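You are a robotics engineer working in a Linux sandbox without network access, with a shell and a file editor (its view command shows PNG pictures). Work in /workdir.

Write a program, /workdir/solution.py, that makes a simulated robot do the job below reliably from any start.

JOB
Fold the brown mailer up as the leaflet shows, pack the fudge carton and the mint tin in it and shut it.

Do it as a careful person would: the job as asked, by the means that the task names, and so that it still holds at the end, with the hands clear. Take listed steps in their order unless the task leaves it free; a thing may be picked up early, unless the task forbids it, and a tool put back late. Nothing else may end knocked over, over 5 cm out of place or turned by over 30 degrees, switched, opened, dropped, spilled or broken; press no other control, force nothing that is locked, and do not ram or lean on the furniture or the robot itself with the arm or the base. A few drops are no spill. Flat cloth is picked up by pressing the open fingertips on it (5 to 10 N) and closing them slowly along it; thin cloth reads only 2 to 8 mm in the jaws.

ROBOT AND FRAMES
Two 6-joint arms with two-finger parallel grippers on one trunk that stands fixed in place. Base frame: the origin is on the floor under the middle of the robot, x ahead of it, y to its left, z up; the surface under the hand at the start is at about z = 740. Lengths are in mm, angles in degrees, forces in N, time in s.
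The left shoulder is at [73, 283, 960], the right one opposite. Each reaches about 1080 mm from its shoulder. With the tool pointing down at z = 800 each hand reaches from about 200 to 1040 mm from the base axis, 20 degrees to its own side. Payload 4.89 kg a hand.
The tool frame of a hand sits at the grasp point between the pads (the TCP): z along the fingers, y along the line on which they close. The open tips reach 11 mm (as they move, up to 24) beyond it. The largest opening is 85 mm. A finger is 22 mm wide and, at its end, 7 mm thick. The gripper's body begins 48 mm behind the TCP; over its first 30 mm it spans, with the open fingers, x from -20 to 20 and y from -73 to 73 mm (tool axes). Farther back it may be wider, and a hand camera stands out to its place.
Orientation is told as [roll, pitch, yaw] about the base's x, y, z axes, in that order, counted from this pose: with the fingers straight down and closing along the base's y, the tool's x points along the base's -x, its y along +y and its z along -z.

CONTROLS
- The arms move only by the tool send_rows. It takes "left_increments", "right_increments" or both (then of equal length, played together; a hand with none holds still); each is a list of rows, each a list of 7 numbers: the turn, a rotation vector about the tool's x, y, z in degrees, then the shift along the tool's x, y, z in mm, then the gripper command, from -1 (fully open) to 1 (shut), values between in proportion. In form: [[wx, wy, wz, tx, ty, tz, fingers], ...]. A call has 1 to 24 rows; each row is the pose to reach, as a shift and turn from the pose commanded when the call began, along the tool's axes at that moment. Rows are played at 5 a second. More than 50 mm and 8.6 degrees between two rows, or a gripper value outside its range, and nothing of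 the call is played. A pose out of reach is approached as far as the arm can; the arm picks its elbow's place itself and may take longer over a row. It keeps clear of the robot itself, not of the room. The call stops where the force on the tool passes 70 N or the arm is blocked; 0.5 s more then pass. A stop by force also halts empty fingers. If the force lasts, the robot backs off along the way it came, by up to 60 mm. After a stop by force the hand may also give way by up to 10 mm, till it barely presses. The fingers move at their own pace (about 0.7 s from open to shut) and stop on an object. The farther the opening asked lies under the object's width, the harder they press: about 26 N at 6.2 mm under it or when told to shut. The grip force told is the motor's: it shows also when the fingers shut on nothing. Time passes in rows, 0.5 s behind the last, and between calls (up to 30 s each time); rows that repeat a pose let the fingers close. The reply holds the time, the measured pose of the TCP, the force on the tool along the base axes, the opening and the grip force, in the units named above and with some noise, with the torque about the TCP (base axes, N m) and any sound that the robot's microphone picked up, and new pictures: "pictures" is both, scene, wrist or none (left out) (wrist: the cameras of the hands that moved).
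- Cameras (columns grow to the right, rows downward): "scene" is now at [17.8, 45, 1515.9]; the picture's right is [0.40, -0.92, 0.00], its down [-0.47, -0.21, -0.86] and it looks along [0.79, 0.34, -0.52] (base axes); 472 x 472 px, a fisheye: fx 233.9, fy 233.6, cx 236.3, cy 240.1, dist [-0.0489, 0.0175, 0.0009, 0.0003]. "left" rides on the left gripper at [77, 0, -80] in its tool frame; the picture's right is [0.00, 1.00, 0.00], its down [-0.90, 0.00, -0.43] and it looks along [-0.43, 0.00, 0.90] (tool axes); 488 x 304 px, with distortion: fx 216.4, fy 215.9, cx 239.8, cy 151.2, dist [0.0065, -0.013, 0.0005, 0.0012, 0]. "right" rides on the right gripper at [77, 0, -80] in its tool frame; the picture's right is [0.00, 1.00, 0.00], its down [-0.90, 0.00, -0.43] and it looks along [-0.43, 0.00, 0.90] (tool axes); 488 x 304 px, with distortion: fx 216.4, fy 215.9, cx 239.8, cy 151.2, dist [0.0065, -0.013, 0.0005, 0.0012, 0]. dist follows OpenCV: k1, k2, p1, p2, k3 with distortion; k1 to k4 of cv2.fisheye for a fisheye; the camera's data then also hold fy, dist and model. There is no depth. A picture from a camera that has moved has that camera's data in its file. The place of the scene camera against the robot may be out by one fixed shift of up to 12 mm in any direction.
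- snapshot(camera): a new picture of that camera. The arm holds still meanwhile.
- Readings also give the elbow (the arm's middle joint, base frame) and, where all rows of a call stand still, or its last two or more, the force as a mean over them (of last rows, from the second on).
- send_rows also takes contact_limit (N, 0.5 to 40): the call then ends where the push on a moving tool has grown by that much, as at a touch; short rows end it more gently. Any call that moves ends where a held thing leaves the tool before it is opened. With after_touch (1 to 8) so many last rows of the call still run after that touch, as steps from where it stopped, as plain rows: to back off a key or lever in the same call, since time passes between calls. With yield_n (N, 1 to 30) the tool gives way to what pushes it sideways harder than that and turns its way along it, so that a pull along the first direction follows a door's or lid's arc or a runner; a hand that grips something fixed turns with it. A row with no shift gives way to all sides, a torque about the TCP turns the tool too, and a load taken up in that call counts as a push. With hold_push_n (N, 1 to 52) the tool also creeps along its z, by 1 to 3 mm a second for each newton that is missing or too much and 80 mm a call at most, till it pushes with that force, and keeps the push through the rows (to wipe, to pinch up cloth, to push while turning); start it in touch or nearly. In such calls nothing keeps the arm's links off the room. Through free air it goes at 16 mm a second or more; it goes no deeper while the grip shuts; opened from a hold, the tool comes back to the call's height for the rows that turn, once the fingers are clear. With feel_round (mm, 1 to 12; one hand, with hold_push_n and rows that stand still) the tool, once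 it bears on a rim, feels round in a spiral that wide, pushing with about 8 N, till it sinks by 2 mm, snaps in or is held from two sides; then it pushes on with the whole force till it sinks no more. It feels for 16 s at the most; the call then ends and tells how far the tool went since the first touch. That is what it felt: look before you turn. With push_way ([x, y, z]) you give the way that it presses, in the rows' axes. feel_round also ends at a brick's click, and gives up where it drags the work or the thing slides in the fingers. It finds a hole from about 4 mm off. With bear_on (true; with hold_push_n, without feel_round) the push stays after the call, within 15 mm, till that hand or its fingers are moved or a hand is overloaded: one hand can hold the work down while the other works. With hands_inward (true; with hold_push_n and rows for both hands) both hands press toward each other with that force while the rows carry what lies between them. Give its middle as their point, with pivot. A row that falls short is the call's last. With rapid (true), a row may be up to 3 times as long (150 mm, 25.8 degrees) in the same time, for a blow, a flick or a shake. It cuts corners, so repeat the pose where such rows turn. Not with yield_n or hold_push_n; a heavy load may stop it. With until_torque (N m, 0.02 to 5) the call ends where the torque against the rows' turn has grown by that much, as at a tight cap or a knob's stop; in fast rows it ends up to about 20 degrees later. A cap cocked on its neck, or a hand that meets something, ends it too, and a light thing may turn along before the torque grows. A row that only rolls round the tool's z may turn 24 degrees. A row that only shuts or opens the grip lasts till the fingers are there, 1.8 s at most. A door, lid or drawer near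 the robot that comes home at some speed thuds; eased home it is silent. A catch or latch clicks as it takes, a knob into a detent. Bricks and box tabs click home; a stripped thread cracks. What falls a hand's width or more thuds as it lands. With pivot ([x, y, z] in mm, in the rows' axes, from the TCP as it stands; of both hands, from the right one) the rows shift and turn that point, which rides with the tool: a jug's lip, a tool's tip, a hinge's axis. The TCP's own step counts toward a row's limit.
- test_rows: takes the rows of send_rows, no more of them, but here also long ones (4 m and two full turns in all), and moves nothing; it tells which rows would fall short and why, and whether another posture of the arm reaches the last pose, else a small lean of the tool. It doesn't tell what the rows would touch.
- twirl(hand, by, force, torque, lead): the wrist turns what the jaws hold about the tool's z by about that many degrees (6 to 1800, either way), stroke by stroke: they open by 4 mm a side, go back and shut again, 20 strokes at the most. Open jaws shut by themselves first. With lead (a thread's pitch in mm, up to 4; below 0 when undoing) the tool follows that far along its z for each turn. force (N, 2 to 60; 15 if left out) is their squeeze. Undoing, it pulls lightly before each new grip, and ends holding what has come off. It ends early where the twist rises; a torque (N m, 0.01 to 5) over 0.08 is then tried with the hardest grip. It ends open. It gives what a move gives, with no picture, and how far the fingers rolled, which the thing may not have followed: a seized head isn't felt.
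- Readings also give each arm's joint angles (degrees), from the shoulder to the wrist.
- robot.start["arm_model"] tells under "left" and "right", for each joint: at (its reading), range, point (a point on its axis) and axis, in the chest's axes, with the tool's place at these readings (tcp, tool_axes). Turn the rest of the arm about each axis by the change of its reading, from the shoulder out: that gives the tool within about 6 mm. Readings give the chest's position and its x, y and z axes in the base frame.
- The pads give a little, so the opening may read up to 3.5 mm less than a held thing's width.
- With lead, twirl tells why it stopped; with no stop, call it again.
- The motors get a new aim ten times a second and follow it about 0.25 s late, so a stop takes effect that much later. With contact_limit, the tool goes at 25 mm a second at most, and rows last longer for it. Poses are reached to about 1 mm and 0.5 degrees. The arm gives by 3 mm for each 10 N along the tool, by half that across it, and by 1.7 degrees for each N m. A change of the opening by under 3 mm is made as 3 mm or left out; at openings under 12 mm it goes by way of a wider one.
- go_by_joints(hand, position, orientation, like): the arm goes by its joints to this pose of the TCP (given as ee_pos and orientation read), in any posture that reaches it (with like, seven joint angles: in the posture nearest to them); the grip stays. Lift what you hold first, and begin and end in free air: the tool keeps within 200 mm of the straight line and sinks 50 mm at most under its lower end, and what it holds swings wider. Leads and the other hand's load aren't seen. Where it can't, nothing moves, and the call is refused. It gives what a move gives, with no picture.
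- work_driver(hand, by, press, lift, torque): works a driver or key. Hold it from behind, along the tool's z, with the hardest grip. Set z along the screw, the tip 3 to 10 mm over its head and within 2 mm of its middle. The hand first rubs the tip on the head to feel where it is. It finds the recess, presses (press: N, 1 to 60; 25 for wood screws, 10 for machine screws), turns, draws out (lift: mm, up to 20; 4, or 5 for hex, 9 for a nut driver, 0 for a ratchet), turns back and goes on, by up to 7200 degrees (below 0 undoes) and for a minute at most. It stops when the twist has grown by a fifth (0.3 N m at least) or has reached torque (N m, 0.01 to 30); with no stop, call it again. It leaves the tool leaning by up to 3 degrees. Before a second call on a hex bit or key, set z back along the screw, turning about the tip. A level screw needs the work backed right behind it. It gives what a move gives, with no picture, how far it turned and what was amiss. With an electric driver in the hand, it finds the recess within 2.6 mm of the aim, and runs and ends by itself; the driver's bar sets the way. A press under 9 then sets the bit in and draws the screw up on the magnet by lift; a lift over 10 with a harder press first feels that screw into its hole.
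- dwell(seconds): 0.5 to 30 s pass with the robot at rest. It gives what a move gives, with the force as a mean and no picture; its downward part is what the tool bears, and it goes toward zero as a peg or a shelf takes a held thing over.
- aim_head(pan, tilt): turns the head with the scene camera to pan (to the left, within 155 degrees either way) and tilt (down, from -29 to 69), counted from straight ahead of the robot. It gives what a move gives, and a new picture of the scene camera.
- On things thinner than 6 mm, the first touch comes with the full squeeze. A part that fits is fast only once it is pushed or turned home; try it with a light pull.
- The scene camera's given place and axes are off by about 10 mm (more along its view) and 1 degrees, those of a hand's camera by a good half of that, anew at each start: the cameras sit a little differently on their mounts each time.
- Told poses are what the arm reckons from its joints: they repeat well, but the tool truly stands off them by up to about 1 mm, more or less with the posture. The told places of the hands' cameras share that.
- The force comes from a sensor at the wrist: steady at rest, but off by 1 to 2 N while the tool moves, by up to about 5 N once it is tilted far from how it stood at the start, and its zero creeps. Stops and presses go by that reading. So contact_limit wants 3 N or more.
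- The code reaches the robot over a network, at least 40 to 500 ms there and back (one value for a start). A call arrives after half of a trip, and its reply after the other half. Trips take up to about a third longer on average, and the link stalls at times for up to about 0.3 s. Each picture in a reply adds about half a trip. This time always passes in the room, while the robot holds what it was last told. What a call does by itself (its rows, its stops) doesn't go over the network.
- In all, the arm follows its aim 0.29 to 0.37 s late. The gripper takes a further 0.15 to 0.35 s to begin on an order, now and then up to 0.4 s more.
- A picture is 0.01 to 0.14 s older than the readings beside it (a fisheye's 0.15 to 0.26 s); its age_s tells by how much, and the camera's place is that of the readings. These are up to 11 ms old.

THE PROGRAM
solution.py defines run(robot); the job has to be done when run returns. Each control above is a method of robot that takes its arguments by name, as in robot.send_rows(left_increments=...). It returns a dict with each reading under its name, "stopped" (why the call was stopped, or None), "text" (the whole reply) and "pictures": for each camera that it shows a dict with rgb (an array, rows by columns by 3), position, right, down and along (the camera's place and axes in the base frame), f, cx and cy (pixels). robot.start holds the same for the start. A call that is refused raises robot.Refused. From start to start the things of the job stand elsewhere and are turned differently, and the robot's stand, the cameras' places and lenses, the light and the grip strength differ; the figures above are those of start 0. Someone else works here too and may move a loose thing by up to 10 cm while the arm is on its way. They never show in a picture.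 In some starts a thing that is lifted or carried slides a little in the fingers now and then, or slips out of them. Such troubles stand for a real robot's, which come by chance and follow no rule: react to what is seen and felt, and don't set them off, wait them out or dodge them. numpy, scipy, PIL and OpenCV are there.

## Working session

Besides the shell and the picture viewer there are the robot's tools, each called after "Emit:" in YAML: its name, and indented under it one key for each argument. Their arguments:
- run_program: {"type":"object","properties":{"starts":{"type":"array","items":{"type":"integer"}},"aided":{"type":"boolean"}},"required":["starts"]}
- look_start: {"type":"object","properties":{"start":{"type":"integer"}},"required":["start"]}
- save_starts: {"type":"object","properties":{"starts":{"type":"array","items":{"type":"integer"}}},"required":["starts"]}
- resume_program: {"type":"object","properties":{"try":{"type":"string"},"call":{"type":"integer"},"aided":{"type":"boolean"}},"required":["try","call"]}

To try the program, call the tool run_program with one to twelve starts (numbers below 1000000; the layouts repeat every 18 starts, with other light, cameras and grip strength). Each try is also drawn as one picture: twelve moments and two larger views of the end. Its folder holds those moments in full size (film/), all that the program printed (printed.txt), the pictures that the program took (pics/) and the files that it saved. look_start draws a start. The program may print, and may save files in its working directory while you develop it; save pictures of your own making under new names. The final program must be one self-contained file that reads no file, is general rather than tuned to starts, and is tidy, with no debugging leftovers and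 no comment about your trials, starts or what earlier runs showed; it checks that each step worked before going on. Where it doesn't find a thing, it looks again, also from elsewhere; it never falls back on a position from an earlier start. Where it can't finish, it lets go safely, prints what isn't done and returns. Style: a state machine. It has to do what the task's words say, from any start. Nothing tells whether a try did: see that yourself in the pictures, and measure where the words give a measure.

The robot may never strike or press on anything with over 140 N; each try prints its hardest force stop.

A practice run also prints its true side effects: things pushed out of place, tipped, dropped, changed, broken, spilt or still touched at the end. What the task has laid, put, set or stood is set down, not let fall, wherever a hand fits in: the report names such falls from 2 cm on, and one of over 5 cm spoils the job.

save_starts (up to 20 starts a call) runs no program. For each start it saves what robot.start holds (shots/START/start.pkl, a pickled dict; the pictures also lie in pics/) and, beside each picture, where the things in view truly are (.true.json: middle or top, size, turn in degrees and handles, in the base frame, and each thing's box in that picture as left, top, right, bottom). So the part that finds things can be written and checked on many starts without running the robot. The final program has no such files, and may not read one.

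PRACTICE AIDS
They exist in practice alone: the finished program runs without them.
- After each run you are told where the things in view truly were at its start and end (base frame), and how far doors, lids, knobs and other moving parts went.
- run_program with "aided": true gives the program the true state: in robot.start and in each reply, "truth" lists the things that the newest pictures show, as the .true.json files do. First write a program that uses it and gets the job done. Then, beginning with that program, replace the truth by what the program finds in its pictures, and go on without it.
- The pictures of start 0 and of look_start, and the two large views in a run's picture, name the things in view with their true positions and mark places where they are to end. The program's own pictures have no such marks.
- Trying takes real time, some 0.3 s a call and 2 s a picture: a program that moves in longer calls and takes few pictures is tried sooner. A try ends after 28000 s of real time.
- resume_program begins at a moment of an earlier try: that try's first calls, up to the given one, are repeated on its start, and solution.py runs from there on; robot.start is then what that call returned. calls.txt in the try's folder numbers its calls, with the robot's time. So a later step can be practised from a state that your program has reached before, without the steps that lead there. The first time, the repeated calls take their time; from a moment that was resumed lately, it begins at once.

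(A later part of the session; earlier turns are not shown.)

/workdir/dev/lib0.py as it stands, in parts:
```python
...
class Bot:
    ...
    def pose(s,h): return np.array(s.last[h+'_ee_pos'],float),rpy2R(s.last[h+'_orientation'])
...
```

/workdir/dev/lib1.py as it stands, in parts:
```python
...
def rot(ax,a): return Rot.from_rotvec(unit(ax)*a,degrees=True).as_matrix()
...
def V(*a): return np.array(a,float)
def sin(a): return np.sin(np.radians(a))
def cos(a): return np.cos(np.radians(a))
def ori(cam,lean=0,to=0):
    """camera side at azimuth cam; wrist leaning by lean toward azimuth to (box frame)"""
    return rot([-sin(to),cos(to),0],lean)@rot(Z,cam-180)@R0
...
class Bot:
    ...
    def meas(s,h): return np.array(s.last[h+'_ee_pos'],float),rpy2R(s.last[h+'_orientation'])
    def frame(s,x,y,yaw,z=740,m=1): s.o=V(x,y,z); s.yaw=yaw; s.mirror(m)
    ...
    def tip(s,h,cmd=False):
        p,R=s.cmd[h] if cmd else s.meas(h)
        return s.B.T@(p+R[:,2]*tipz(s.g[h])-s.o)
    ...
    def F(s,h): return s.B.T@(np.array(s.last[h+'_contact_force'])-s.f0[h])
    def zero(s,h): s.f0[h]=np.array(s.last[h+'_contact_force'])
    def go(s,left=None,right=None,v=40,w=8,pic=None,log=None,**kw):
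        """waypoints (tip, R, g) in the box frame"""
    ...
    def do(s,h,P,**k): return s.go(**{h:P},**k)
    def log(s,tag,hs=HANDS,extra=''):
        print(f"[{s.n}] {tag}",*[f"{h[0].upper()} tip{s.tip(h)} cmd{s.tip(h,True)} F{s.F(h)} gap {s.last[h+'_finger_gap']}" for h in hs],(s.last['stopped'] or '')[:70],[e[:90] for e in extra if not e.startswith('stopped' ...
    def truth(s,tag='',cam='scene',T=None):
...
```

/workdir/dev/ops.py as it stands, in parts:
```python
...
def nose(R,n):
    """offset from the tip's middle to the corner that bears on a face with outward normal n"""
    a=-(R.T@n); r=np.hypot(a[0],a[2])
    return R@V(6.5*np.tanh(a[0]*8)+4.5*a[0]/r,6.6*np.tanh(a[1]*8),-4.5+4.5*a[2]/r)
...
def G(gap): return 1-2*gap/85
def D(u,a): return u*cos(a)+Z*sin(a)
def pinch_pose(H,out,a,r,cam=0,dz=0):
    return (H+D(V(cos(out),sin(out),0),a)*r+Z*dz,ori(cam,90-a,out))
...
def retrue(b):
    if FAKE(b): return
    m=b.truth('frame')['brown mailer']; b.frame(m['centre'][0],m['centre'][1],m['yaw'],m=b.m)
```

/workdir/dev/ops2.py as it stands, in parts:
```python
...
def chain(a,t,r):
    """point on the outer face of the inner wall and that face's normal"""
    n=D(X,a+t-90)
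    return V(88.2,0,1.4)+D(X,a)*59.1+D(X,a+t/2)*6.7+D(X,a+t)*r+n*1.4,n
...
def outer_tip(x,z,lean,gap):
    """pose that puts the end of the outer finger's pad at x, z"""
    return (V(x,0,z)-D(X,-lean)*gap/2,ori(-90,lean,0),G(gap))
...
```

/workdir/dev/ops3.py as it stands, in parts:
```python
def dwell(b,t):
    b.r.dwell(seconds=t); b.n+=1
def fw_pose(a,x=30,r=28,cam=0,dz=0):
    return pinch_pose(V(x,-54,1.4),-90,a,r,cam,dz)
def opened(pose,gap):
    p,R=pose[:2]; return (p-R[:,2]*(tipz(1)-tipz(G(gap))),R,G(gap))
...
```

Emit:
resume_program:
  try: "014_start0"
  call: 16
  aided: true

```text
start 0: the program ran to its end; ended at 90 s after 31 calls; force stops 0; side effects: gran mailer front is still touched; picture: runs/024_start0/film.png
truly, at the start (base frame, mm): brown mailer middle [685.0, 101.0, 741.0], turned 168.0 degrees; fudge carton middle [743.0, 352.0, 749.0], turned 175.0 degrees; brown mailer inside top [684.0, 97.0, 743.0], turned 168.0 degrees; mint tin middle [812.0, -246.0, 749.0], turned 172.0 degrees; brown mailer tuck flap middle [632.0, -137.0, 741.0], turned to -0.0 degrees (shut 90.0, open 0.0); brown mailer left lid wing middle [745.0, -83.0, 741.0], turned to 0.0 degrees (shut 90.0, open 0.0); brown mailer lid middle [649.0, -61.0, 741.0], turned to -0.0 degrees (shut 90.0, open 0.0); brown mailer right front ear middle [596.0, 204.0, 741.0], turned to -0.0 degrees (shut 90.0, open 0.0); brown mailer front wall middle [703.0, 182.0, 741.0], turned to 0.0 degrees (shut 90.0, open 0.0); brown mailer left back ear middle [773.0, -3.0, 741.0], turned to 0.0 degrees (shut 90.0, open 0.0); brown mailer right lid wing middle [553.0, -40.0, 741.0], turned to 0.0 degrees (shut 90.0, open 0.0); brown mailer back wall middle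 [667.0, 19.0, 741.0], turned to -0.0 degrees (shut 90.0, open 0.0); brown mailer right outer wall middle [570.0, 126.0, 741.0], turned to -0.0 degrees (shut 90.0, open 0.0); brown mailer left front ear middle [809.0, 158.0, 741.0], turned to -0.0 degrees (shut 90.0, open 0.0); brown mailer right wall top middle [538.0, 133.0, 741.0], turned to -0.0 degrees (shut 90.0, open 0.0); brown mailer right inner wall middle [506.0, 140.0, 741.0], turned to -0.0 degrees (shut 90.0, open 0.0)
truly, at the end (base frame, mm): brown mailer middle [661.0, 61.0, 743.0], turned -180.0 degrees; fudge carton middle [743.0, 352.0, 749.0], turned 175.0 degrees; brown mailer inside top [661.0, 57.0, 745.0], turned -180.0 degrees; mint tin middle [812.0, -246.0, 749.0], turned 172.0 degrees; brown mailer front wall middle [661.0, 121.0, 774.0], turned to 76.0 degrees (shut 90.0, open 0.0); brown mailer right front ear middle [552.0, 120.0, 773.0], turned to 0.0 degrees (shut 90.0, open 0.0); brown mailer right outer wall middle [543.0, 60.0, 744.0], turned to 0.5 degrees (shut 90.0, open 0.0); brown mailer back wall middle [662.0, 1.0, 771.0], turned to 80.6 degrees (shut 90.0, open 0.0); brown mailer lid middle [662.0, -32.0, 844.0], turned to -19.5 degrees (shut 90.0, open 0.0); brown mailer tuck flap middle [662.0, -72.0, 911.0], turned to -0.0 degrees (shut 90.0, open 0.0); brown mailer right back ear middle [553.0, 0.0, 769.0], turned to -2.9 degrees (shut 90.0, open 0.0); brown mailer right lid wing middle [563.0, -33.0, 845.0], turned to 0.2 degrees (shut 90.0, open 0.0); brown mailer left outer wall middle [779.0, 62.0, 744.0], turned to 0.4 degrees (shut 90.0, open 0.0); brown mailer right inner wall middle [478.0, 60.0, 744.0], turned to -0.0 degrees (shut 90.0, open 0.0); brown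 mailer left lid wing middle [760.0, -31.0, 845.0], turned to 0.3 degrees (shut 90.0, open 0.0); brown mailer left back ear middle [770.0, 1.0, 769.0], turned to -2.9 degrees (shut 90.0, open 0.0)
truly, parts that move: brown mailer tuck flap turns from 90 (shut) to 0 (open) degrees: -0 at the start, -0 to -0 on the way, -0 at the end; brown mailer left lid wing turns from 90 (shut) to 0 (open) degrees: 0 at the start, 0 to 0.3 on the way, 0.3 at the end; brown mailer lid turns from 90 (shut) to 0 (open) degrees: -0 at the start, -39.7 to 3.7 on the way, -19.5 at the end; brown mailer right front ear turns from 90 (shut) to 0 (open) degrees: -0 at the start, -0 to -0 on the way, 0 at the end; brown mailer front wall turns from 90 (shut) to 0 (open) degrees: 0 at the start, 0 to 79.5 on the way, 76 at the end; brown mailer left back ear turns from 90 (shut) to 0 (open) degrees: 0 at the start, -15.6 to 0.1 on the way, -2.9 at the end; brown mailer right lid wing turns from 90 (shut) to 0 (open) degrees: 0 at the start, 0 to 0.2 on the way, 0.2 at the end; brown mailer back wall turns from 90 (shut) to 0 (open) degrees: -0 at the start, -0 to 143.4 on the way, 80.6 at the end
  TRUTH frame (array([-0.9,  3.9,  2. ]), -0.6, 0) BW=0 FW=44 LBE=0 LFE=0 LIW=-0 LOW=0 LWT=-0 RBE=0 RFE=0 RIW=-0 ROW=0 RWT=-0
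  TRUTH frame (array([0., 0., 2.]), 0.0, 0) BW=0 FW=44 LBE=0 LFE=0 LIW=-0 LOW=0 LWT=-0 RBE=0 RFE=0 RIW=-0 ROW=0 RWT=-0
[6] hold R tip[-9.3 90.3  6.8] cmd[-10.  90.  -1.] F[ 6.7  0.5 23.2] gap 0.0  
[7] (45, 40) L tip[ 30.6 -24.1 105.1] cmd[ 30.  -24.8 105.7] F[ 2.   1.4 -3.2] gap 3.2  
  TRUTH  (array([ 0., 16., 44.]), 0.0, 45) BW=42 FW=40 LBE=0 LFE=0 LLW=0 LOW=0 L=4 RBE=0 RFE=0 RLW=0 ROW=0 TF=0
[9] (90, 18) L tip[ 30.   63.2 134.6] cmd[ 30.   62.7 136. ] F[-2.2 -1.5 -3. ] gap 2.9  
  TRUTH  (array([-1., 55., 58.]), 0.0, 91) BW=88 FW=18 LBE=0 LFE=0 LLW=0 LOW=0 L=3 RBE=0 RFE=0 RLW=0 ROW=0 TF=0
[11] (112, 2) L tip[ 29.9 105.9 124.7] cmd[ 30.  105.8 127.1] F[-0.9 -4.1 -3.3] gap 2.9  
  TRUTH  (array([-1., 75., 54.]), 0.0, 113) BW=110 FW=2 LBE=0 LFE=0 LLW=0 LOW=0 L=2 RBE=0 RFE=0 RLW=0 ROW=0 TF=0
  TRUTH free (array([-1., 23., 49.]), 0.0, 62) BW=61 FW=26 LBE=0 LFE=0 LOW=0 LWT=-0 L=1 RBE=0 RFE=0 RIW=-0 ROW=0 RWT=-0
[17] down L tip[ 30.  -59.1  28.6] cmd[ 30.  -59.8  28.8] F[-0.2  0.8  2.3] gap 2.9  
  TRUTH  (array([-1., -1.,  3.]), 0.0, 2) BW=54 FW=76 LBE=0 LFE=0 LOW=0 LWT=-0 L=0 RBE=0 RFE=0 RIW=-0 ROW=0 RWT=-0
[20] under R tip[21.1 85.1 24.6] cmd[20. 85. 27.] F[-0.1  0.8 -0.1] gap 0.0  
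  TRUTH  (array([-1., -1.,  4.]), 0.0, 2) BW=59 FW=76 LBE=0 LFE=0 LLW=0 L=0 RBE=0 RFE=0 RLW=0 ROW=0 RWT=-0 TF=-0
[22] (90, 50) R tip[20.5 61.6 36.8] cmd[20.  60.6 38.5] F[ 0.2  2.4 -1.9] gap 0.0  
  TRUTH  (array([-1., -2.,  4.]), 0.0, 1) BW=90 FW=77 LBE=0 LFE=0 LLW=0 L=0 RBE=0 RFE=0 RLW=0 ROW=0 RWT=-0 TF=-0
[24] (120, 37) R tip[20.  40.5 34.5] cmd[20.  39.1 35.8] F[ 0.2  4.3 -0.7] gap 0.0  
  TRUTH  (array([-1., -3.,  3.]), 1.0, 2) BW=120 FW=77 LBE=0 LFE=0 LLW=0 L=-0 RBE=0 RFE=0 RLW=0 ROW=0 RWT=-0 TF=-0
[26] (150, 28) R tip[19.  23.4 26.5] cmd[20.  17.4 24.2] F[ 1.3 17.4  7.8] gap 0.0  
  TRUTH  (array([-2., -8.,  2.]), 1.0, 1) BW=139 FW=80 LBE=-5 LFE=0 LLW=0 L=-35 RBE=-5 RFE=0 RLW=0 ROW=0 RWT=-0 TF=-0
  TRUTH  (array([-2., -7.,  3.]), 1.0, 1) BW=143 FW=79 LBE=-16 LFE=0 LLW=0 L=-40 RBE=-16 RFE=0 RLW=0 ROW=0 RWT=-0 TF=-0
[29] dwelt L tip[ 29.9 -65.7  26. ] cmd[ 30.  -59.8  28.8] F[ -0.4 -15.7  -4.2] gap 2.9 R tip[19.  23.4 26.5] cmd[20.  17.4 24.2] F[ 1.3 17.4  7.8] gap 0.0  
  TRUTH rest (array([-1., -1.,  3.]), 0.0, 2) BW=81 FW=76 LFE=0 LOW=0 L=-20 RBE=-3 RFE=0 RIW=-0 RLW=0 ROW=0 RWT=-0 TF=-0
```

```bash
cd /workdir/dev
grep -E "TRUTH|\] p" ../runs/018_start0/printed.txt | cut -c1-200; grep -E "TRUTH|ear" ../runs/016_start0/printed.txt | cut -c1-200 | head; tail -3 ../runs/024_start0/calls.txt
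```

```text
  TRUTH frame (array([0., 1., 1.]), 0.0, 0) BW=53 FW=66 LBE=0 LFE=-1 LIW=0 LOW=0 LWT=0 L=1 RBE=82 RFE=83 RLW=0 ROW=-0 RWT=0
  TRUTH  (array([0., 0., 1.]), 0.0, 0) BW=53 FW=66 LBE=0 LFE=-1 LIW=0 LOW=0 LWT=0 RBE=82 RFE=83 RIW=14 ROW=-0 RWT=0
[5] p R tip[201.2   0.5  27.9] cmd[201.  -0.  28.] F[ 3.5 -0.1 -0.1] gap 0.0  
  TRUTH  (array([0., 0., 1.]), 0.0, 0) BW=53 FW=66 LBE=0 LFE=-1 LIW=0 LOW=0 LWT=0 RBE=82 RFE=83 RIW=33 ROW=2 RWT=12
[7] p R tip[182.2   0.2  43.4] cmd[182.  -0.  44.] F[ 2.9  0.6 -0.1] gap 0.0  
  TRUTH  (array([0., 0., 1.]), 0.0, 0) BW=53 FW=66 LBE=0 LFE=-1 LIW=0 LOW=0 LWT=0 RBE=82 RFE=83 RIW=40 ROW=11 RWT=16
[9] p R tip[150.1   0.6  61.8] cmd[150.  -0.  62.] F[ 3.5 -0.8  0.2] gap 0.0  
  TRUTH  (array([0., 0., 1.]), 0.0, 0) BW=53 FW=66 LBE=0 LFE=-1 LOW=0 LWT=0 RBE=82 RFE=83 RIW=63 RLW=0 ROW=25 RWT=18
[11] p R tip[110.2   0.7  75.6] cmd[110.  -0.  76.] F[ 2.9 -1.1  1.2] gap 0.0  
  TRUTH  (array([0., 0., 1.]), 0.0, 0) BW=53 FW=66 LBE=0 LFE=-1 LIW=0 LOW=0 LWT=0 RBE=82 RFE=83 RIW=70 RLW=0 ROW=54 RWT=17
[13] p R tip[72.   0.8 78.7] cmd[72. -0. 79.] F[0.8 0.6 0.7] gap 0.0  
  TRUTH  (array([0., 0., 1.]), 0.0, 0) BW=53 FW=66 LBE=0 LFE=-1 LIW=0 LOW=0 LWT=0 RBE=86 RFE=87 RIW=61 RLW=0 ROW=84 RWT=14
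[15] p R tip[48.1  0.9 72.7] cmd[48. -0. 72.] F[ 2.2 -0.   2.8] gap 0.0  
  TRUTH  (array([0., 0., 1.]), 0.0, 0) BW=53 FW=65 LBE=0 LFE=-1 LOW=0 LWT=0 L=1 RBE=104 RFE=110 RIW=58 RLW=0 ROW=99 RWT=14
  TRUTH frame (array([0., 0., 2.]), 0.0, 0) BW=63 FW=74 LBE=0 LFE=-1 LIW=0 LLW=0 LOW=-0 LWT=0 L=1 RBE=0 RFE=-1 RLW=0 TF=5
[6] ear R tip[ 53.1 -38.   24.2] cmd[ 51.9 -37.3  23.3] F[-0.8  0.4 -0.2] gap 0.0  
  TRUTH  (array([0., 0., 1.]), 0.0, 0) BW=63 FW=66 LBE=0 LFE=-1 LIW=0 LOW=0 LWT=0 L=1 RBE=0 RFE=159 RIW=-0 ROW=0 RWT=-0
  TRUTH rest (array([0., 0., 1.]), 0.0, 0) BW=63 FW=66 LBE=0 LFE=-1 LOW=0 LWT=0 L=1 RBE=0 RFE=83 RIW=-0 RLW=0 ROW=0 RWT=-0
[11] ear R tip[50.  41.8 28.2] cmd[48.9 42.4 27.8] F[ 0.6 -1.4 -0.6] gap 0.0  
  TRUTH  (array([0., 0., 1.]), 0.0, 0) BW=53 FW=66 LBE=0 LFE=-1 LOW=0 LWT=0 L=1 RBE=156 RFE=83 RIW=-0 RLW=0 ROW=0 RWT=-0
  TRUTH rest (array([0., 0., 1.]), 0.0, 0) BW=53 FW=66 LBE=0 LFE=-1 LIW=0 LOW=0 LWT=0 RBE=82 RFE=83 RIW=-0 RLW=0 ROW=0 RWT=-0
  TRUTH  (array([0., 1., 1.]), 0.0, 0) BW=53 FW=66 LBE=0 LFE=-1 LIW=0 LOW=0 LWT=0 L=1 RBE=82 RFE=83 RIW=-0 ROW=0 RWT=-0
  TRUTH  (array([0., 1., 1.]), 0.0, 0) BW=53 FW=66 LBE=0 LFE=-1 LIW=0 LOW=0 LWT=0 RBE=82 RFE=83 RIW=-0 RLW=0 ROW=0 RWT=-0
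  TRUTH  (array([0., 1., 1.]), 0.0, 0) BW=53 FW=66 LBE=0 LFE=-1 LIW=0 LOW=0 LWT=0 RBE=82 RFE=83 RIW=-0 RLW=0 ROW=0 RWT=-0
45 84.4 s snapshot
46 89.8 s send_rows
47 90.0 s snapshot
```

```bash
cd /workdir/dev; cat > ops4.py <<'E'
def fix_pose(a=88,x=-45,lean=20,r=30):
    """pinch on the front wall, leaning away from the side that is worked on"""
    p,R=pinch_pose(V(x,-54,1.4),-90,a,r,180)
    return (p,rot(D(-Y,a+90),0)@rot(X,90-a)@ori(180,lean,180))
def ear_pose(sy,wall,e,R,r=35,up=18,give=1):
    u=V(0,sy,0); w=wall+give*0.33*(8.4+0.42*e)*cos(e)*up/r*(e>0)
    d=D(u,w); n=D(u,w+90); along=X*cos(e)+n*sin(e); out=X*sin(e)-n*cos(e)
    return (V(84.9,54*sy,1.4)+d*up+along*r+out*1.4-nose(R,out),R)
def ear(b,h,sy,wall,over=157,give=1):
    R=ori(-90,45,0); p,_=ear_pose(sy,wall,-22,R,38)
    b.do(h,[(p+V(45,0,60),R,1),(p+V(30,0,5),),(p,)],v=25)
    b.do(h,[ear_pose(sy,wall,e,R,r,give=give) for e,r in((0,38),(20,38),(40,38),(60,38),(80,36),(100,32),(120,32),(135,34),(over,36))]+[(None,)],v=10,log='ear'); dwell(b,5); b.truth()
    b.do(h,[ear_pose(sy,wall,e,R,r,give=give) for e,r in((135,34),(120,32),(100,32),(80,36),(60,38))]+[([150,sy*10,70],)],v=15); b.truth('rest')
def back_ear_pinch(w,s=27,v=32):
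    return (V(85.5,54,1.4)+D(Y,w)*v+D(Y,w+90)*s,rot(X,w-86)@ori(-90))
def restore(b,h,w):
    p,R=back_ear_pinch(w)
    b.do(h,[(p+V(0,-10,80),R,G(36)),(p,),(None,None,1),(None,),(None,)],v=15,log='ear pinched'); b.truth()
    b.do(h,[back_ear_pinch(a) for a in((w+92)/2,92)]+[(None,)],v=5,w=3,log='92'); b.truth()
    b.do(h,[(None,None,G(30)),(None,),(None,),(b.tip(h,True)+Z*70,)]); b.truth('restored')
def rolled(pose,a):
    Q=rot(Y,-a); H=V(-88.2,0,0)
    return (H+Q@(pose[0]-H),Q@pose[1])
def on_inner(ow,t,lean,r=42,y=8):
    R=ori(180,lean,0); p,n=chain(ow,t,r)
    return (p+Y*y-nose(R,n)*V(1,0,1),R)
def side_up(b,F,K):
    R=ori(180,45,0)
    b.go(**{F:rolled(fix_pose(),5),K:([270,8,80],R,1)}); b.do(K,[([235,8,12],),([206,8,8],),(None,)],v=12,log='under'); b.truth()
    b.go(**{F:[fix_pose(),(None,)],K:[([200,8,24],),(None,)]},v=5,w=2,log='lifted'); b.truth()
    for P in(((14,32,45),(22,45,45)),((35,56,45),(50,64,42)),((66,70,25),(82,72,12)),((100,72,5),)):
        b.do(K,[on_inner(*a) for a in P]+[(None,)],v=8,w=5,log=str(P[-1])); b.truth()
    dwell(b,4)
    b.do(K,[on_inner(*a) for a in((82,62,12),(66,54,25),(52,46,35))]+[([200,8,110],)],v=12,w=5); b.truth('rest')
E
cat > e11.py <<'E'
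def run(robot):
    b=Bot(robot); b.frame(660,60,180); F,K='left','right'
    if FAKE(b): b.do(F,fw_pose(78)+(1,)); b.do(K,([20,200,45],ori(90,55,90),1))
    else: retrue(b)
    b.ang=dict(FW=78,BW=81,L=-20)
    b.do(K,[([20,330,120],),([20,480,280],ori(60)),([20,480,280],ori(0))])
    b.frame(620,-60,-90); b.do(F,[fw_pose(84),(None,)],v=25); retrue(b)
    b.do(F,[(None,None,G(40)),(None,),(None,),opened(fw_pose(84,r=120),40)])
    p,R=fix_pose(80); b.do(F,[(p-R[:,2]*90,R),(p,),(None,None,1),(None,),(None,),fix_pose(85),(None,)],v=20,log='fixed'); b.truth()
    b.ang['FW']=85
    b.do(K,[([220,0,200],ori(-90,20,0),1)])
    b.ang['RFE']=None; ear(b,K,-1,85,give=0); b.ang['RFE']=88
    b.ang['RBE']=None; ear(b,K,1,81); b.ang['RBE']=None
    restore(b,K,73); b.ang['RBE']=88
    b.do(F,fix_pose())
    side_up(b,F,K)
E
./mk lib1.py model.py ops.py ops2.py ops3.py ops4.py e11.py; python3 off.py | grep -v step
```

```text
   CHECK call 4: 15 Lknuckle-FW+6
   CHECK call 6: 80 Lknuckle-LFE+6 left j6 limit
   CHECK call 7: 10 Lknuckle-FW+6 left j6 limit
   CHECK call 8: 12 Lknuckle-FW+6
   CHECK call 9: 12 Lknuckle-FW+6
   CHECK call 10: 12 Lknuckle-FW+6
   CHECK call 11: 12 Lknuckle-FW+6
   CHECK call 12: 8 Rlink-RLW+6
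   CHECK call 13: 7 Rbox-RLW+6
   CHECK call 14: 7 Rbox-RLW+6
   CHECK call 15: 7 Rbox-TF+6
   CHECK call 16: 7 Rbox-L+6
   CHECK call 17: 12 Lknuckle-FW+6
   CHECK call 18: 10 Lknuckle-FW+6 left j6 limit
   CHECK call 19: 10 Lknuckle-FW+6 left j6 limit
   CHECK call 20: 10 Lknuckle-FW+6
   CHECK call 21: 10 Lknuckle-FW+6 left j6 limit
   CHECK call 22: 10 Lknuckle-FW+6
   CHECK call 23: 10 Lknuckle-FW+6
   CHECK call 24: 10 Lknuckle-FW+6
   CHECK call 25: 10 Lknuckle-FW+6
   CHECK call 26: 10 Lknuckle-FW+6
worst (np.float64(6.9859199224895985), 'Rbox-TF+6', 15) t 80 {'left': array([ 22.,  35.,   0., 106., 150.,  72., 293.]), 'right': array([-13.,  23.,   0., 110., 124.,  56.,  74.])}
```

```bash
cd /workdir/dev; python3 - <<'E'
s=open('ops4.py').read()
s=s.replace("R=ori(-90,45,0); p,_=ear_pose","R=ori(-90,45,-12*(sy>0)); p,_=ear_pose").replace("rot(X,w-86)@ori(-90)","rot(X,w-70)@ori(-90)").replace("p+V(0,-10,80)","p-R[:,2]*80")
open('ops4.py','w').write(s)
s=open('e11.py').read()
s=s.replace("b.do(F,[(p-R[:,2]*90,R),","b.do(F,[(p-R[:,2]*90,ori(-90)),(p-R[:,2]*90,R),")
open('e11.py','w').write(s)
E
./mk lib1.py model.py ops.py ops2.py ops3.py ops4.py e11.py; python3 off.py | grep -v -E "step|1[0-9] Lknuckle-FW\+6$"
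```

```text
   CHECK call 12: 9 Rlink-RLW+6
worst (np.float64(9.441917189142139), 'Rlink-RLW+6', 12) t 81 {'left': array([ 22.,  35.,   0., 106., 150.,  72., -67.]), 'right': array([-13.,  23.,   0., 110., 124.,  56.,  74.])}
```

Emit:
resume_program:
  try: "024_start0"
  call: 47
  aided: true

```text
start 0: the program ran to its end; ended at 183 s after 44 calls; force stops 0; side effects: gran mailer front is still touched; picture: runs/025_start0/film.png
truly, at the start (base frame, mm): brown mailer middle [685.0, 101.0, 741.0], turned 168.0 degrees; fudge carton middle [743.0, 352.0, 749.0], turned 175.0 degrees; brown mailer inside top [684.0, 97.0, 743.0], turned 168.0 degrees; mint tin middle [812.0, -246.0, 749.0], turned 172.0 degrees; brown mailer tuck flap middle [632.0, -137.0, 741.0], turned to -0.0 degrees (shut 90.0, open 0.0); brown mailer left lid wing middle [745.0, -83.0, 741.0], turned to 0.0 degrees (shut 90.0, open 0.0); brown mailer lid middle [649.0, -61.0, 741.0], turned to -0.0 degrees (shut 90.0, open 0.0); brown mailer right front ear middle [596.0, 204.0, 741.0], turned to -0.0 degrees (shut 90.0, open 0.0); brown mailer front wall middle [703.0, 182.0, 741.0], turned to 0.0 degrees (shut 90.0, open 0.0); brown mailer left back ear middle [773.0, -3.0, 741.0], turned to 0.0 degrees (shut 90.0, open 0.0); brown mailer right lid wing middle [553.0, -40.0, 741.0], turned to 0.0 degrees (shut 90.0, open 0.0); brown mailer back wall middle [667.0, 19.0, 741.0], turned to -0.0 degrees (shut 90.0, open 0.0); brown mailer right outer wall middle [570.0, 126.0, 741.0], turned to -0.0 degrees (shut 90.0, open 0.0); brown mailer left front ear middle [809.0, 158.0, 741.0], turned to -0.0 degrees (shut 90.0, open 0.0); brown mailer right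 wall top middle [538.0, 133.0, 741.0], turned to -0.0 degrees (shut 90.0, open 0.0); brown mailer right inner wall middle [506.0, 140.0, 741.0], turned to -0.0 degrees (shut 90.0, open 0.0)
truly, at the end (base frame, mm): brown mailer middle [625.0, -56.0, 741.0], turned -90.0 degrees; brown mailer inside top [629.0, -56.0, 743.0], turned -90.0 degrees; mint tin middle [812.0, -246.0, 749.0], turned 172.0 degrees; brown mailer front wall middle [568.0, -56.0, 771.0], turned to 85.1 degrees (shut 90.0, open 0.0); brown mailer left front ear middle [568.0, 53.0, 770.0], turned to 0.0 degrees (shut 90.0, open 0.0); brown mailer left outer wall middle [625.0, 62.0, 742.0], turned to 0.1 degrees (shut 90.0, open 0.0); brown mailer left wall top middle [625.0, 95.0, 742.0], turned to -0.0 degrees (shut 90.0, open 0.0); brown mailer right inner wall middle [624.0, -239.0, 742.0], turned to 0.0 degrees (shut 90.0, open 0.0); brown mailer back wall middle [686.0, -56.0, 770.0], turned to 75.8 degrees (shut 90.0, open 0.0); brown mailer right front ear middle [591.0, -136.0, 772.0], turned to 101.4 degrees (shut 90.0, open 0.0); brown mailer left back ear middle [687.0, 53.0, 768.0], turned to -2.9 degrees (shut 90.0, open 0.0); brown mailer right wall top middle [624.0, -207.0, 742.0], turned to -0.0 degrees (shut 90.0, open 0.0); brown mailer right lid wing middle [722.0, -154.0, 843.0], turned to 0.2 degrees (shut 90.0, open 0.0); brown mailer left inner wall middle [625.0, 127.0, 742.0], turned to -0.0 degrees (shut 90.0, open 0.0); brown mailer right back ear middle [685.0, -164.0, 769.0], turned to 0.9 degrees (shut 90.0, open 0.0); brown mailer right outer wall middle [624.0, -174.0, 742.0], turned to 0.0 degrees (shut 90.0, open 0.0)
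truly, parts that move: brown mailer tuck flap turns from 90 (shut) to 0 (open) degrees: -0 at the start, -0 to -0 on the way, -0 at the end; brown mailer left lid wing turns from 90 (shut) to 0 (open) degrees: 0 at the start, 0 to 0.3 on the way, 0.3 at the end; brown mailer lid turns from 90 (shut) to 0 (open) degrees: -0 at the start, -39.7 to 3.7 on the way, -19.5 at the end; brown mailer right front ear turns from 90 (shut) to 0 (open) degrees: -0 at the start, -0 to 172 on the way, 101.4 at the end; brown mailer front wall turns from 90 (shut) to 0 (open) degrees: 0 at the start, 0 to 85.1 on the way, 85.1 at the end; brown mailer left back ear turns from 90 (shut) to 0 (open) degrees: 0 at the start, -15.6 to 0.1 on the way, -2.9 at the end; brown mailer right lid wing turns from 90 (shut) to 0 (open) degrees: 0 at the start, 0 to 0.2 on the way, 0.2 at the end; brown mailer back wall turns from 90 (shut) to 0 (open) degrees: -0 at the start, -0 to 143.4 on the way, 75.8 at the end
BW=75 FW=63 LBE=-3 LFE=0 LOW=0 LWT=-0 RBE=-3 RFE=172 RIW=-0 RLW=0 ROW=0 RWT=-0
  TRUTH rest (array([-2., 20.,  2.]), 0.0, 0) BW=75 FW=64 LBE=-3 LFE=0 LOW=0 LWT=-0 RBE=-3 RFE=102 RIW=-0 RLW=0 ROW=0 RWT=-0
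[17] ear R tip[51.1 36.6 20.1] cmd[50.9 36.2 20.6] F[-0.1 -0.6 -0.4] gap 0.0  
  TRUTH  (array([-9., 17.,  1.]), 5.0, 0) BW=77 FW=73 LFE=0 LOW=0 LWT=-0 L=-20 RBE=1 RFE=102 RIW=0 RLW=0 ROW=0 RWT=-0
  TRUTH rest (array([-7., 15.,  1.]), 4.0, 0) BW=76 FW=75 LBE=-3 LFE=0 LOW=0 LWT=-0 RBE=1 RFE=101 RIW=0 RLW=0 ROW=0 RWT=-0
[22] ear pinched R tip[85.3 37.6 39.4] cmd[85.5 37.5 39.9] F[-0.3  0.1 -0.6] gap 0.0  
  TRUTH  (array([-7., 15.,  1.]), 3.0, 0) BW=76 FW=76 LFE=0 LOW=0 LWT=-0 L=-20 RBE=1 RFE=101 RIW=0 RLW=0 ROW=0 RWT=-0
[24] 92 R tip[84.7 26.8 31.4] cmd[85.5 25.9 32.4] F[-0.  -0.1 -1.1] gap 0.0  
  TRUTH  (array([-6., 14.,  1.]), 3.0, 0) BW=76 FW=76 LFE=0 LOW=0 LWT=-0 L=-20 RBE=1 RFE=101 RIW=0 RLW=0 ROW=0 RWT=-0
  TRUTH restored (array([-6., 14.,  1.]), 3.0, 0) BW=76 FW=76 LBE=-3 LFE=0 LOW=0 LWT=-0 L=-20 RBE=1 RFE=101 RLW=0 ROW=0 RWT=-0
[30] under R tip[206.4   8.5   7.8] cmd[206.   8.   8.] F[ 1.5 -0.8  2.6] gap 0.0  
  TRUTH  (array([-4.,  6.,  1.]), -1.0, 0) BW=76 FW=84 LBE=-3 LFE=0 LIW=-0 LOW=0 LWT=-0 RBE=1 RFE=101 RIW=0 ROW=0 RWT=-0
[32] lifted L tip[-46.4 -51.3  40.2] cmd[-45.  -55.   31.4] F[-5.9  0.4 17.7] gap 3.6 R tip[199.3   8.7  22.7] cmd[200.   8.  24.] F[-0.3 -0.2 -0.9] gap 0.0  
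  TRUTH  (array([-4.,  6.,  1.]), 0.0, 0) BW=76 FW=85 LBE=-3 LFE=0 LIW=-0 LOW=0 LWT=-0 RBE=1 RFE=101 RIW=0 ROW=0 RWT=-0
[34] (22, 45, 45) R tip[170.7   8.6  55.8] cmd[171.    8.   56.8] F[-0.6  0.1  0.2] gap 0.0  
  TRUTH  (array([-3.,  6.,  1.]), 0.0, 0) BW=76 FW=85 LBE=-3 LFE=0 LOW=0 LWT=-0 RBE=1 RFE=101 RIW=0 RLW=0 ROW=0 RWT=-0
[36] (50, 64, 42) R tip[116.7   8.1  85.6] cmd[117.2   8.   86.4] F[ 0.1  0.1 -0.6] gap 0.0  
  TRUTH  (array([-3.,  6.,  1.]), 0.0, 0) BW=76 FW=85 LBE=-3 LFE=0 LOW=0 LWT=-0 RBE=1 RFE=101 RIW=0 RLW=0 ROW=0 RWT=-0
[38] (82, 72, 12) R tip[62.6  8.1 83. ] cmd[63.3  8.  83.9] F[ 0.4  0.1 -0.4] gap 0.0  
  TRUTH  (array([-3.,  6.,  1.]), 0.0, 0) BW=76 FW=85 LBE=-3 LFE=0 LOW=0 LWT=-0 L=-20 RBE=1 RFE=101 RLW=0 ROW=0 RWT=-0
[40] (100, 72, 5) R tip[34.   8.3 70.1] cmd[34.5  8.  71.2] F[ 0.9 -0.  -0.6] gap 0.0  
  TRUTH  (array([-3.,  6.,  1.]), 0.0, 0) BW=76 FW=85 LBE=-3 LFE=0 LOW=0 LWT=-0 L=-20 RBE=1 RFE=101 RLW=0 ROW=0 RWT=-0
  TRUTH rest (array([-3.,  6.,  1.]), 0.0, 0) BW=76 FW=85 LBE=-3 LFE=0 LIW=-0 LOW=0 LWT=-0 RBE=1 RFE=101 RIW=0 RLW=0 RWT=-0
```

```bash
cd /workdir; head -14 runs/025_start0/printed.txt | cut -c1-200; sed -n 46,64p runs/025_start0/calls.txt | tr '\n' ';'
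```

```text
  TRUTH frame (array([-1., -1.,  3.]), 0.0, 2) BW=81 FW=76 LFE=0 LOW=0 L=-20 RBE=-3 RFE=0 RIW=-0 RLW=0 ROW=0 RWT=-0 TF=-0
  TRUTH frame (array([-1., -1.,  3.]), 0.0, 2) BW=79 FW=82 LBE=-3 LFE=0 LOW=1 L=-19 RBE=-3 RFE=0 RIW=-0 RLW=0 ROW=0 RWT=-0
[7] fixed L tip[-44.5 -54.8  36.2] cmd[-45.  -56.6  31.3] F[-0.1  0.4 10.8] gap 11.5  
  TRUTH  (array([-1., 25.,  2.]), 0.0, 0) BW=76 FW=58 LBE=-3 LFE=0 LIW=-0 LLW=0 LOW=0 LWT=-0 L=-19 RBE=-3 RFE=0 ROW=0
[11] ear R tip[ 57.  -25.6  16.4] cmd[ 54.6 -29.5  14.2] F[5.8 6.9 4.3] gap 0.0  
  TRUTH  (array([-2., 20.,  2.]), -1.0, 0) BW=75 FW=63 LBE=-3 LFE=0 LOW=0 LWT=-0 RBE=-3 RFE=172 RIW=-0 RLW=0 ROW=0 RWT=-0
  TRUTH rest (array([-2., 20.,  2.]), 0.0, 0) BW=75 FW=64 LBE=-3 LFE=0 LOW=0 LWT=-0 RBE=-3 RFE=102 RIW=-0 RLW=0 ROW=0 RWT=-0
[17] ear R tip[51.1 36.6 20.1] cmd[50.9 36.2 20.6] F[-0.1 -0.6 -0.4] gap 0.0  
  TRUTH  (array([-9., 17.,  1.]), 5.0, 0) BW=77 FW=73 LFE=0 LOW=0 LWT=-0 L=-20 RBE=1 RFE=102 RIW=0 RLW=0 ROW=0 RWT=-0
  TRUTH rest (array([-7., 15.,  1.]), 4.0, 0) BW=76 FW=75 LBE=-3 LFE=0 LOW=0 LWT=-0 RBE=1 RFE=101 RIW=0 RLW=0 ROW=0 RWT=-0
[22] ear pinched R tip[85.3 37.6 39.4] cmd[85.5 37.5 39.9] F[-0.3  0.1 -0.6] gap 0.0  
  TRUTH  (array([-7., 15.,  1.]), 3.0, 0) BW=76 FW=76 LFE=0 LOW=0 LWT=-0 L=-20 RBE=1 RFE=101 RIW=0 RLW=0 ROW=0 RWT=-0
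[24] 92 R tip[84.7 26.8 31.4] cmd[85.5 25.9 32.4] F[-0.  -0.1 -1.1] gap 0.0  
  TRUTH  (array([-6., 14.,  1.]), 3.0, 0) BW=76 FW=76 LFE=0 LOW=0 LWT=-0 L=-20 RBE=1 RFE=101 RIW=0 RLW=0 ROW=0 RWT=-0
46 89.8 s send_rows;47 90.0 s snapshot;48 90.1 s snapshot;49 95.0 s send_rows;50 98.3 s send_rows;51 98.4 s snapshot;52 100.4 s send_rows;53 106.0 s send_rows;54 108.7 s send_rows;55 108.8 s snapshot;56 110.6 s send_rows;57 113.8 s send_rows;58 118.1 s send_rows;59 123.7 s dwell;60 123.9 s snapshot;61 127.0 s send_rows;62 127.1 s snapshot;63 129.7 s send_rows;64 134.1 s send_rows;
```

```bash
cd /workdir/dev; cat > e11.py <<'E'
def run(robot):
    b=Bot(robot); b.frame(620,-60,-90); F,K='left','right'
    if FAKE(b): b.do(F,fw_pose(84)+(1,)); b.do(K,([480,0,280],ori(-90),1))
    else: retrue(b)
    b.ang=dict(FW=78,BW=81,L=-20)
    b.do(F,[fw_pose(a,dz=-1.5) for a in(100,120)]+[(None,)]); dwell(b,5); b.truth()
    b.do(F,[fw_pose(a,dz=-1) for a in(100,80,70)]+[(None,)]);
    b.do(F,[opened(fw_pose(70),50),(None,),(None,),opened(fw_pose(70,r=120),50)]); retrue(b)
    p,R=fix_pose(70); b.do(F,[(p-R[:,2]*90,ori(-90)),(p-R[:,2]*90,R),opened((p,R),60),(p,R,1),(None,),(None,),fix_pose(85),(None,)],v=20,log='fixed'); b.truth()
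    b.ang['FW']=85
    b.do(K,[([220,0,200],ori(-90,20,0),1)])
    b.ang['RFE']=None; ear(b,K,-1,85,give=0); b.ang['RFE']=88
    b.ang['RBE']=None; ear(b,K,1,78); b.ang['RBE']=None
    restore(b,K,72); b.ang['RBE']=88
    b.do(F,fix_pose())
    side_up(b,F,K)
E
./mk lib1.py model.py ops.py ops2.py ops3.py ops4.py e11.py; python3 off.py | grep -v -E "step|1[0-9] Lknuckle-FW\+6$"
```

```text
   CHECK call 12: 10 Rlink-RLW+6
worst (np.float64(9.513992903589102), 'Lknuckle-FW+6', 19) t 78 {'left': array([ 22.,  35.,   0., 106., 150.,  72., -67.]), 'right': array([-13.,  23.,   0., 110., 124.,  56.,  74.])}
```

Emit:
resume_program:
  try: "025_start0"
  call: 51
  aided: true

```text
start 0: the program ran to its end; ended at 195 s after 46 calls; force stops 0; side effects: gran mailer front is still touched; picture: runs/026_start0/film.png
truly, at the start (base frame, mm): brown mailer middle [685.0, 101.0, 741.0], turned 168.0 degrees; fudge carton middle [743.0, 352.0, 749.0], turned 175.0 degrees; brown mailer inside top [684.0, 97.0, 743.0], turned 168.0 degrees; mint tin middle [812.0, -246.0, 749.0], turned 172.0 degrees; brown mailer tuck flap middle [632.0, -137.0, 741.0], turned to -0.0 degrees (shut 90.0, open 0.0); brown mailer left lid wing middle [745.0, -83.0, 741.0], turned to 0.0 degrees (shut 90.0, open 0.0); brown mailer lid middle [649.0, -61.0, 741.0], turned to -0.0 degrees (shut 90.0, open 0.0); brown mailer right front ear middle [596.0, 204.0, 741.0], turned to -0.0 degrees (shut 90.0, open 0.0); brown mailer front wall middle [703.0, 182.0, 741.0], turned to 0.0 degrees (shut 90.0, open 0.0); brown mailer left back ear middle [773.0, -3.0, 741.0], turned to 0.0 degrees (shut 90.0, open 0.0); brown mailer right lid wing middle [553.0, -40.0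, 741.0], turned to 0.0 degrees (shut 90.0, open 0.0); brown mailer back wall middle [667.0, 19.0, 741.0], turned to -0.0 degrees (shut 90.0, open 0.0); brown mailer right outer wall middle [570.0, 126.0, 741.0], turned to -0.0 degrees (shut 90.0, open 0.0); brown mailer left front ear middle [809.0, 158.0, 741.0], turned to -0.0 degrees (shut 90.0, open 0.0); brown mailer right wall top middle [538.0, 133.0, 741.0], turned to -0.0 degrees (shut 90.0, open 0.0); brown mailer right inner wall middle [506.0, 140.0, 741.0], turned to -0.0 degrees (shut 90.0, open 0.0)
truly, at the end (base frame, mm): brown mailer middle [617.0, -58.0, 742.0], turned -90.0 degrees; brown mailer inside top [621.0, -58.0, 743.0], turned -90.0 degrees; mint tin middle [812.0, -246.0, 749.0], turned 172.0 degrees; brown mailer front wall middle [562.0, -58.0, 771.0], turned to 88.0 degrees (shut 90.0, open 0.0); brown mailer left front ear middle [562.0, 51.0, 770.0], turned to 0.1 degrees (shut 90.0, open 0.0); brown mailer right inner wall middle [617.0, -197.0, 814.0], turned to 4.7 degrees (shut 90.0, open 0.0); brown mailer left outer wall middle [617.0, 60.0, 742.0], turned to 0.7 degrees (shut 90.0, open 0.0); brown mailer right wall top middle [617.0, -192.0, 782.0], turned to 38.4 degrees (shut 90.0, open 0.0); brown mailer back wall middle [677.0, -58.0, 771.0], turned to 78.9 degrees (shut 90.0, open 0.0); brown mailer right front ear middle [586.0, -141.0, 771.0], turned to 93.0 degrees (shut 90.0, open 0.0); brown mailer right lid wing middle [709.0, -156.0, 845.0], turned to 0.2 degrees (shut 90.0, open 0.0); brown mailer right outer wall middle [617.0, -169.0, 760.0], turned to 39.1 degrees (shut 90.0, open 0.0); brown mailer left inner wall middle [617.0, 126.0, 744.0], turned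 to -0.0 degrees (shut 90.0, open 0.0); brown mailer right back ear middle [653.0, -141.0, 774.0], turned to 93.2 degrees (shut 90.0, open 0.0); brown mailer lid middle [709.0, -58.0, 845.0], turned to -18.9 degrees (shut 90.0, open 0.0); brown mailer tuck flap middle [748.0, -58.0, 912.0], turned to -0.0 degrees (shut 90.0, open 0.0)
truly, parts that move: brown mailer tuck flap turns from 90 (shut) to 0 (open) degrees: -0 at the start, -0 to -0 on the way, -0 at the end; brown mailer left lid wing turns from 90 (shut) to 0 (open) degrees: 0 at the start, 0 to 0.3 on the way, 0.3 at the end; brown mailer lid turns from 90 (shut) to 0 (open) degrees: -0 at the start, -19.5 to -0 on the way, -18.9 at the end; brown mailer right front ear turns from 90 (shut) to 0 (open) degrees: -0 at the start, -0 to 158.9 on the way, 93 at the end; brown mailer front wall turns from 90 (shut) to 0 (open) degrees: 0 at the start, 0 to 118.6 on the way, 88 at the end; brown mailer left back ear turns from 90 (shut) to 0 (open) degrees: 0 at the start, -3.2 to 0 on the way, -3.2 at the end; brown mailer right lid wing turns from 90 (shut) to 0 (open) degrees: 0 at the start, 0 to 0.2 on the way, 0.2 at the end; brown mailer back wall turns from 90 (shut) to 0 (open) degrees: -0 at the start, -0 to 89.9 on the way, 78.9 at the end
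UTH rest (array([ 1., -0.,  2.]), 0.0, 0) BW=76 FW=85 LBE=-3 LFE=0 LIW=-0 LLW=0 LOW=0 L=-19 RBE=-3 RFE=93 RIW=-0 RLW=0 ROW=0
[19] ear R tip[48.6 36.2 23.3] cmd[49.8 37.4 22.2] F[-0.4 -1.3 -0.7] gap 0.0  
  TRUTH  (array([0., 1., 2.]), 0.0, 0) BW=70 FW=85 LBE=-3 LFE=0 LIW=-0 LLW=0 LOW=0 L=-19 RBE=159 RFE=93 RIW=-0 RLW=0 ROW=0 TF=-0
  TRUTH rest (array([0., 0., 2.]), 0.0, 0) BW=70 FW=85 LBE=-3 LFE=0 LIW=-0 LLW=0 LOW=0 L=-19 RBE=93 RFE=93 RIW=-0 RLW=0 ROW=0
[24] ear pinched R tip[84.4 37.1 40.2] cmd[85.5 38.2 40.2] F[2.2 0.7 0.1] gap 2.9  
  TRUTH  (array([0., 0., 2.]), 0.0, 0) BW=70 FW=85 LBE=-3 LFE=0 LIW=-0 LLW=0 LOW=0 L=-19 RBE=90 RFE=93 RIW=-0 RLW=0 ROW=0 TF=-0
[26] 92 R tip[83.9 25.  33.2] cmd[85.5 25.9 32.4] F[ 2.1  0.8 -0.3] gap 3.2  
  TRUTH  (array([-1.,  0.,  2.]), 0.0, 0) BW=90 FW=86 LBE=-3 LFE=0 LIW=-0 LLW=0 LOW=0 L=-19 RBE=90 RFE=93 RIW=-0 RLW=0 ROW=0 TF=-0
  TRUTH restored (array([0., 0., 2.]), 0.0, 0) BW=81 FW=85 LBE=-3 LFE=0 LIW=-0 LLW=0 LOW=0 L=-19 RBE=91 RFE=93 RIW=-0 RLW=0 ROW=0 TF=-0
[32] under R tip[203.9   6.6   8.4] cmd[206.   8.   8.] F[ 0.2  0.2 -0.7] gap 0.0  
  TRUTH  (array([-1.,  0., 10.]), 0.0, 4) BW=80 FW=88 LBE=-3 LFE=0 LIW=-0 LLW=0 LOW=3 L=-19 RBE=91 RFE=93 RIW=0 RLW=0 ROW=2
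[34] lifted L tip[-44.6 -54.7  32.3] cmd[-45.  -55.   31.4] F[-0.5 -0.8  0.8] gap 2.9 R tip[197.9   6.3  23.8] cmd[200.   8.  24.] F[-0.1  0.2 -2.1] gap 0.0  
  TRUTH  (array([ 1., -0.,  2.]), 0.0, 0) BW=80 FW=88 LBE=-3 LFE=0 LIW=-0 LLW=0 LOW=1 L=-19 RBE=91 RFE=93 RIW=7 RLW=0 ROW=14
[36] (22, 45, 45) R tip[169.6   6.8  57. ] cmd[171.    8.   56.8] F[ 1.5 -0.2 -1.2] gap 0.0  
  TRUTH  (array([0., 0., 2.]), 0.0, 0) BW=80 FW=88 LBE=-3 LFE=0 LIW=-0 LLW=0 LOW=1 L=-19 RBE=91 RFE=93 RIW=7 RLW=0 ROW=36
[38] (50, 64, 42) R tip[115.4   6.8  87.2] cmd[117.2   8.   86.4] F[ 0.7 -0.5 -1.3] gap 0.0  
  TRUTH  (array([0., 0., 2.]), 0.0, 0) BW=80 FW=88 LBE=-3 LFE=0 LIW=-0 LLW=0 LOW=1 L=-19 RBE=91 RFE=93 RIW=5 RLW=0 ROW=75
[40] (82, 72, 12) R tip[62.1  6.3 85.9] cmd[63.3  8.  83.9] F[ 1.7 -0.3  0.9] gap 0.0  
  TRUTH  (array([0., 0., 2.]), 0.0, 0) BW=80 FW=88 LBE=-3 LFE=0 LIW=-0 LLW=0 LOW=1 L=-19 RBE=91 RFE=94 RIW=12 RLW=0 ROW=91 TF=-0
[42] (100, 72, 5) R tip[32.2  6.4 72.1] cmd[34.5  8.  71.2] F[1.2 0.1 0.4] gap 0.0  
  TRUTH  (array([0., 0., 2.]), 0.0, 0) BW=80 FW=88 LBE=-3 LFE=0 LIW=-0 LLW=0 LOW=1 L=-19 RBE=95 RFE=94 RIW=15 RLW=0 ROW=90 TF=-0
  TRUTH rest (array([ 1., -0.,  2.]), 0.0, 0) BW=79 FW=88 LBE=-3 LFE=0 LIW=-0 LLW=0 LOW=1 L=-19 RBE=93 RFE=93 RIW=5 RLW=0 ROW=39
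```

```bash
cd /workdir/dev
python3 - <<'E'
s=open('lib1.py').read()
s=s.replace("    def zero(s,h)","    def sync(s,h): s.cmd[h]=s.meas(h)\n    def zero(s,h)")
open('lib1.py','w').write(s)
E
cat >> ops4.py <<'E'
def roll(b,h):
    b.do(h,[outer_tip(200,110,55,85),outer_tip(170,56,55,85),(None,)]); b.sync(h); b.zero(h)
    b.do(h,[outer_tip(88.2+50*cos(a)+1.4*sin(a),1.4+50*sin(a)-1.4*cos(a),55,85) for a in(36,52,64,76,84,90)]+[(None,)],v=8,log='upright',pic='wrist'); b.truth()
    for P in(((51,50,72),(51,45,60)),((51,35,57),(51,25,55)),((48,15,52),(40,10,50)),((33,6,46),(27,3,39)),((22,0,30),),((20,0,20),),((19,0,13),)):
        b.do(h,[outer_tip(89.6,*p) for p in P]+[(None,),(None,)],v=5,w=4,log=str(P[-1]),pic='wrist'); b.truth()
    b.do(h,[outer_tip(89.6,19,0,9.5)[:2]+(G(3),),(None,),(None,),(None,)],log='squeeze',pic='wrist'); b.truth()
    p=b.tip(h,True); b.do(h,[(p-Z*8,),(None,),(None,)],v=2,log='down',pic='wrist'); b.truth(); dwell(b,3); b.log('dwelt'); b.truth()
    b.do(h,[(None,None,G(25)),(None,),(None,),(None,),(b.tip(h,True)+Z*80,)],log='off',pic='wrist'); b.truth()
E
cat > e12.py <<'E'
def run(robot):
    b=Bot(robot); b.frame(617,-58,-90); F,K='left','right'
    if FAKE(b): b.do(F,fix_pose()+(1,)); b.do(K,([200,8,110],ori(180,35,0),1))
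    else: retrue(b)
    b.ang=dict(FW=88,BW=81,L=-20,RFE=93,RBE=93)
    b.do(K,[([230,0,150],),([230,0,150],ori(-90,40,0),-1)])
    roll(b,K)
E
./mk lib1.py model.py ops.py ops2.py ops3.py ops4.py e12.py; python3 off.py | grep -v -E "step|1[0-9] Lknuckle-FW\+6$"; tail -1 ../runs/026_start0/calls.txt
```

```text
   CHECK call 14: 9 Rknuckle-RBE+6
[15] dwelt L tip[-45.  -55.   31.4] cmd[-45.  -55.   31.4] F[0. 0. 0.] gap 0.0 R tip[84.9 -0.  11. ] cmd[84.8 -0.  11. ] F[0. 0. 0.] gap 2.9999999999999987  
worst (np.float64(9.230300039588242), 'Rknuckle-RBE+6', 14) t 36 {'left': array([ 22.,  35.,   0., 107., 151.,  72., -67.]), 'right': array([ 14.,  28.,   0., 100., 128.,  90.,  14.])}
97 195.4 s snapshot
```

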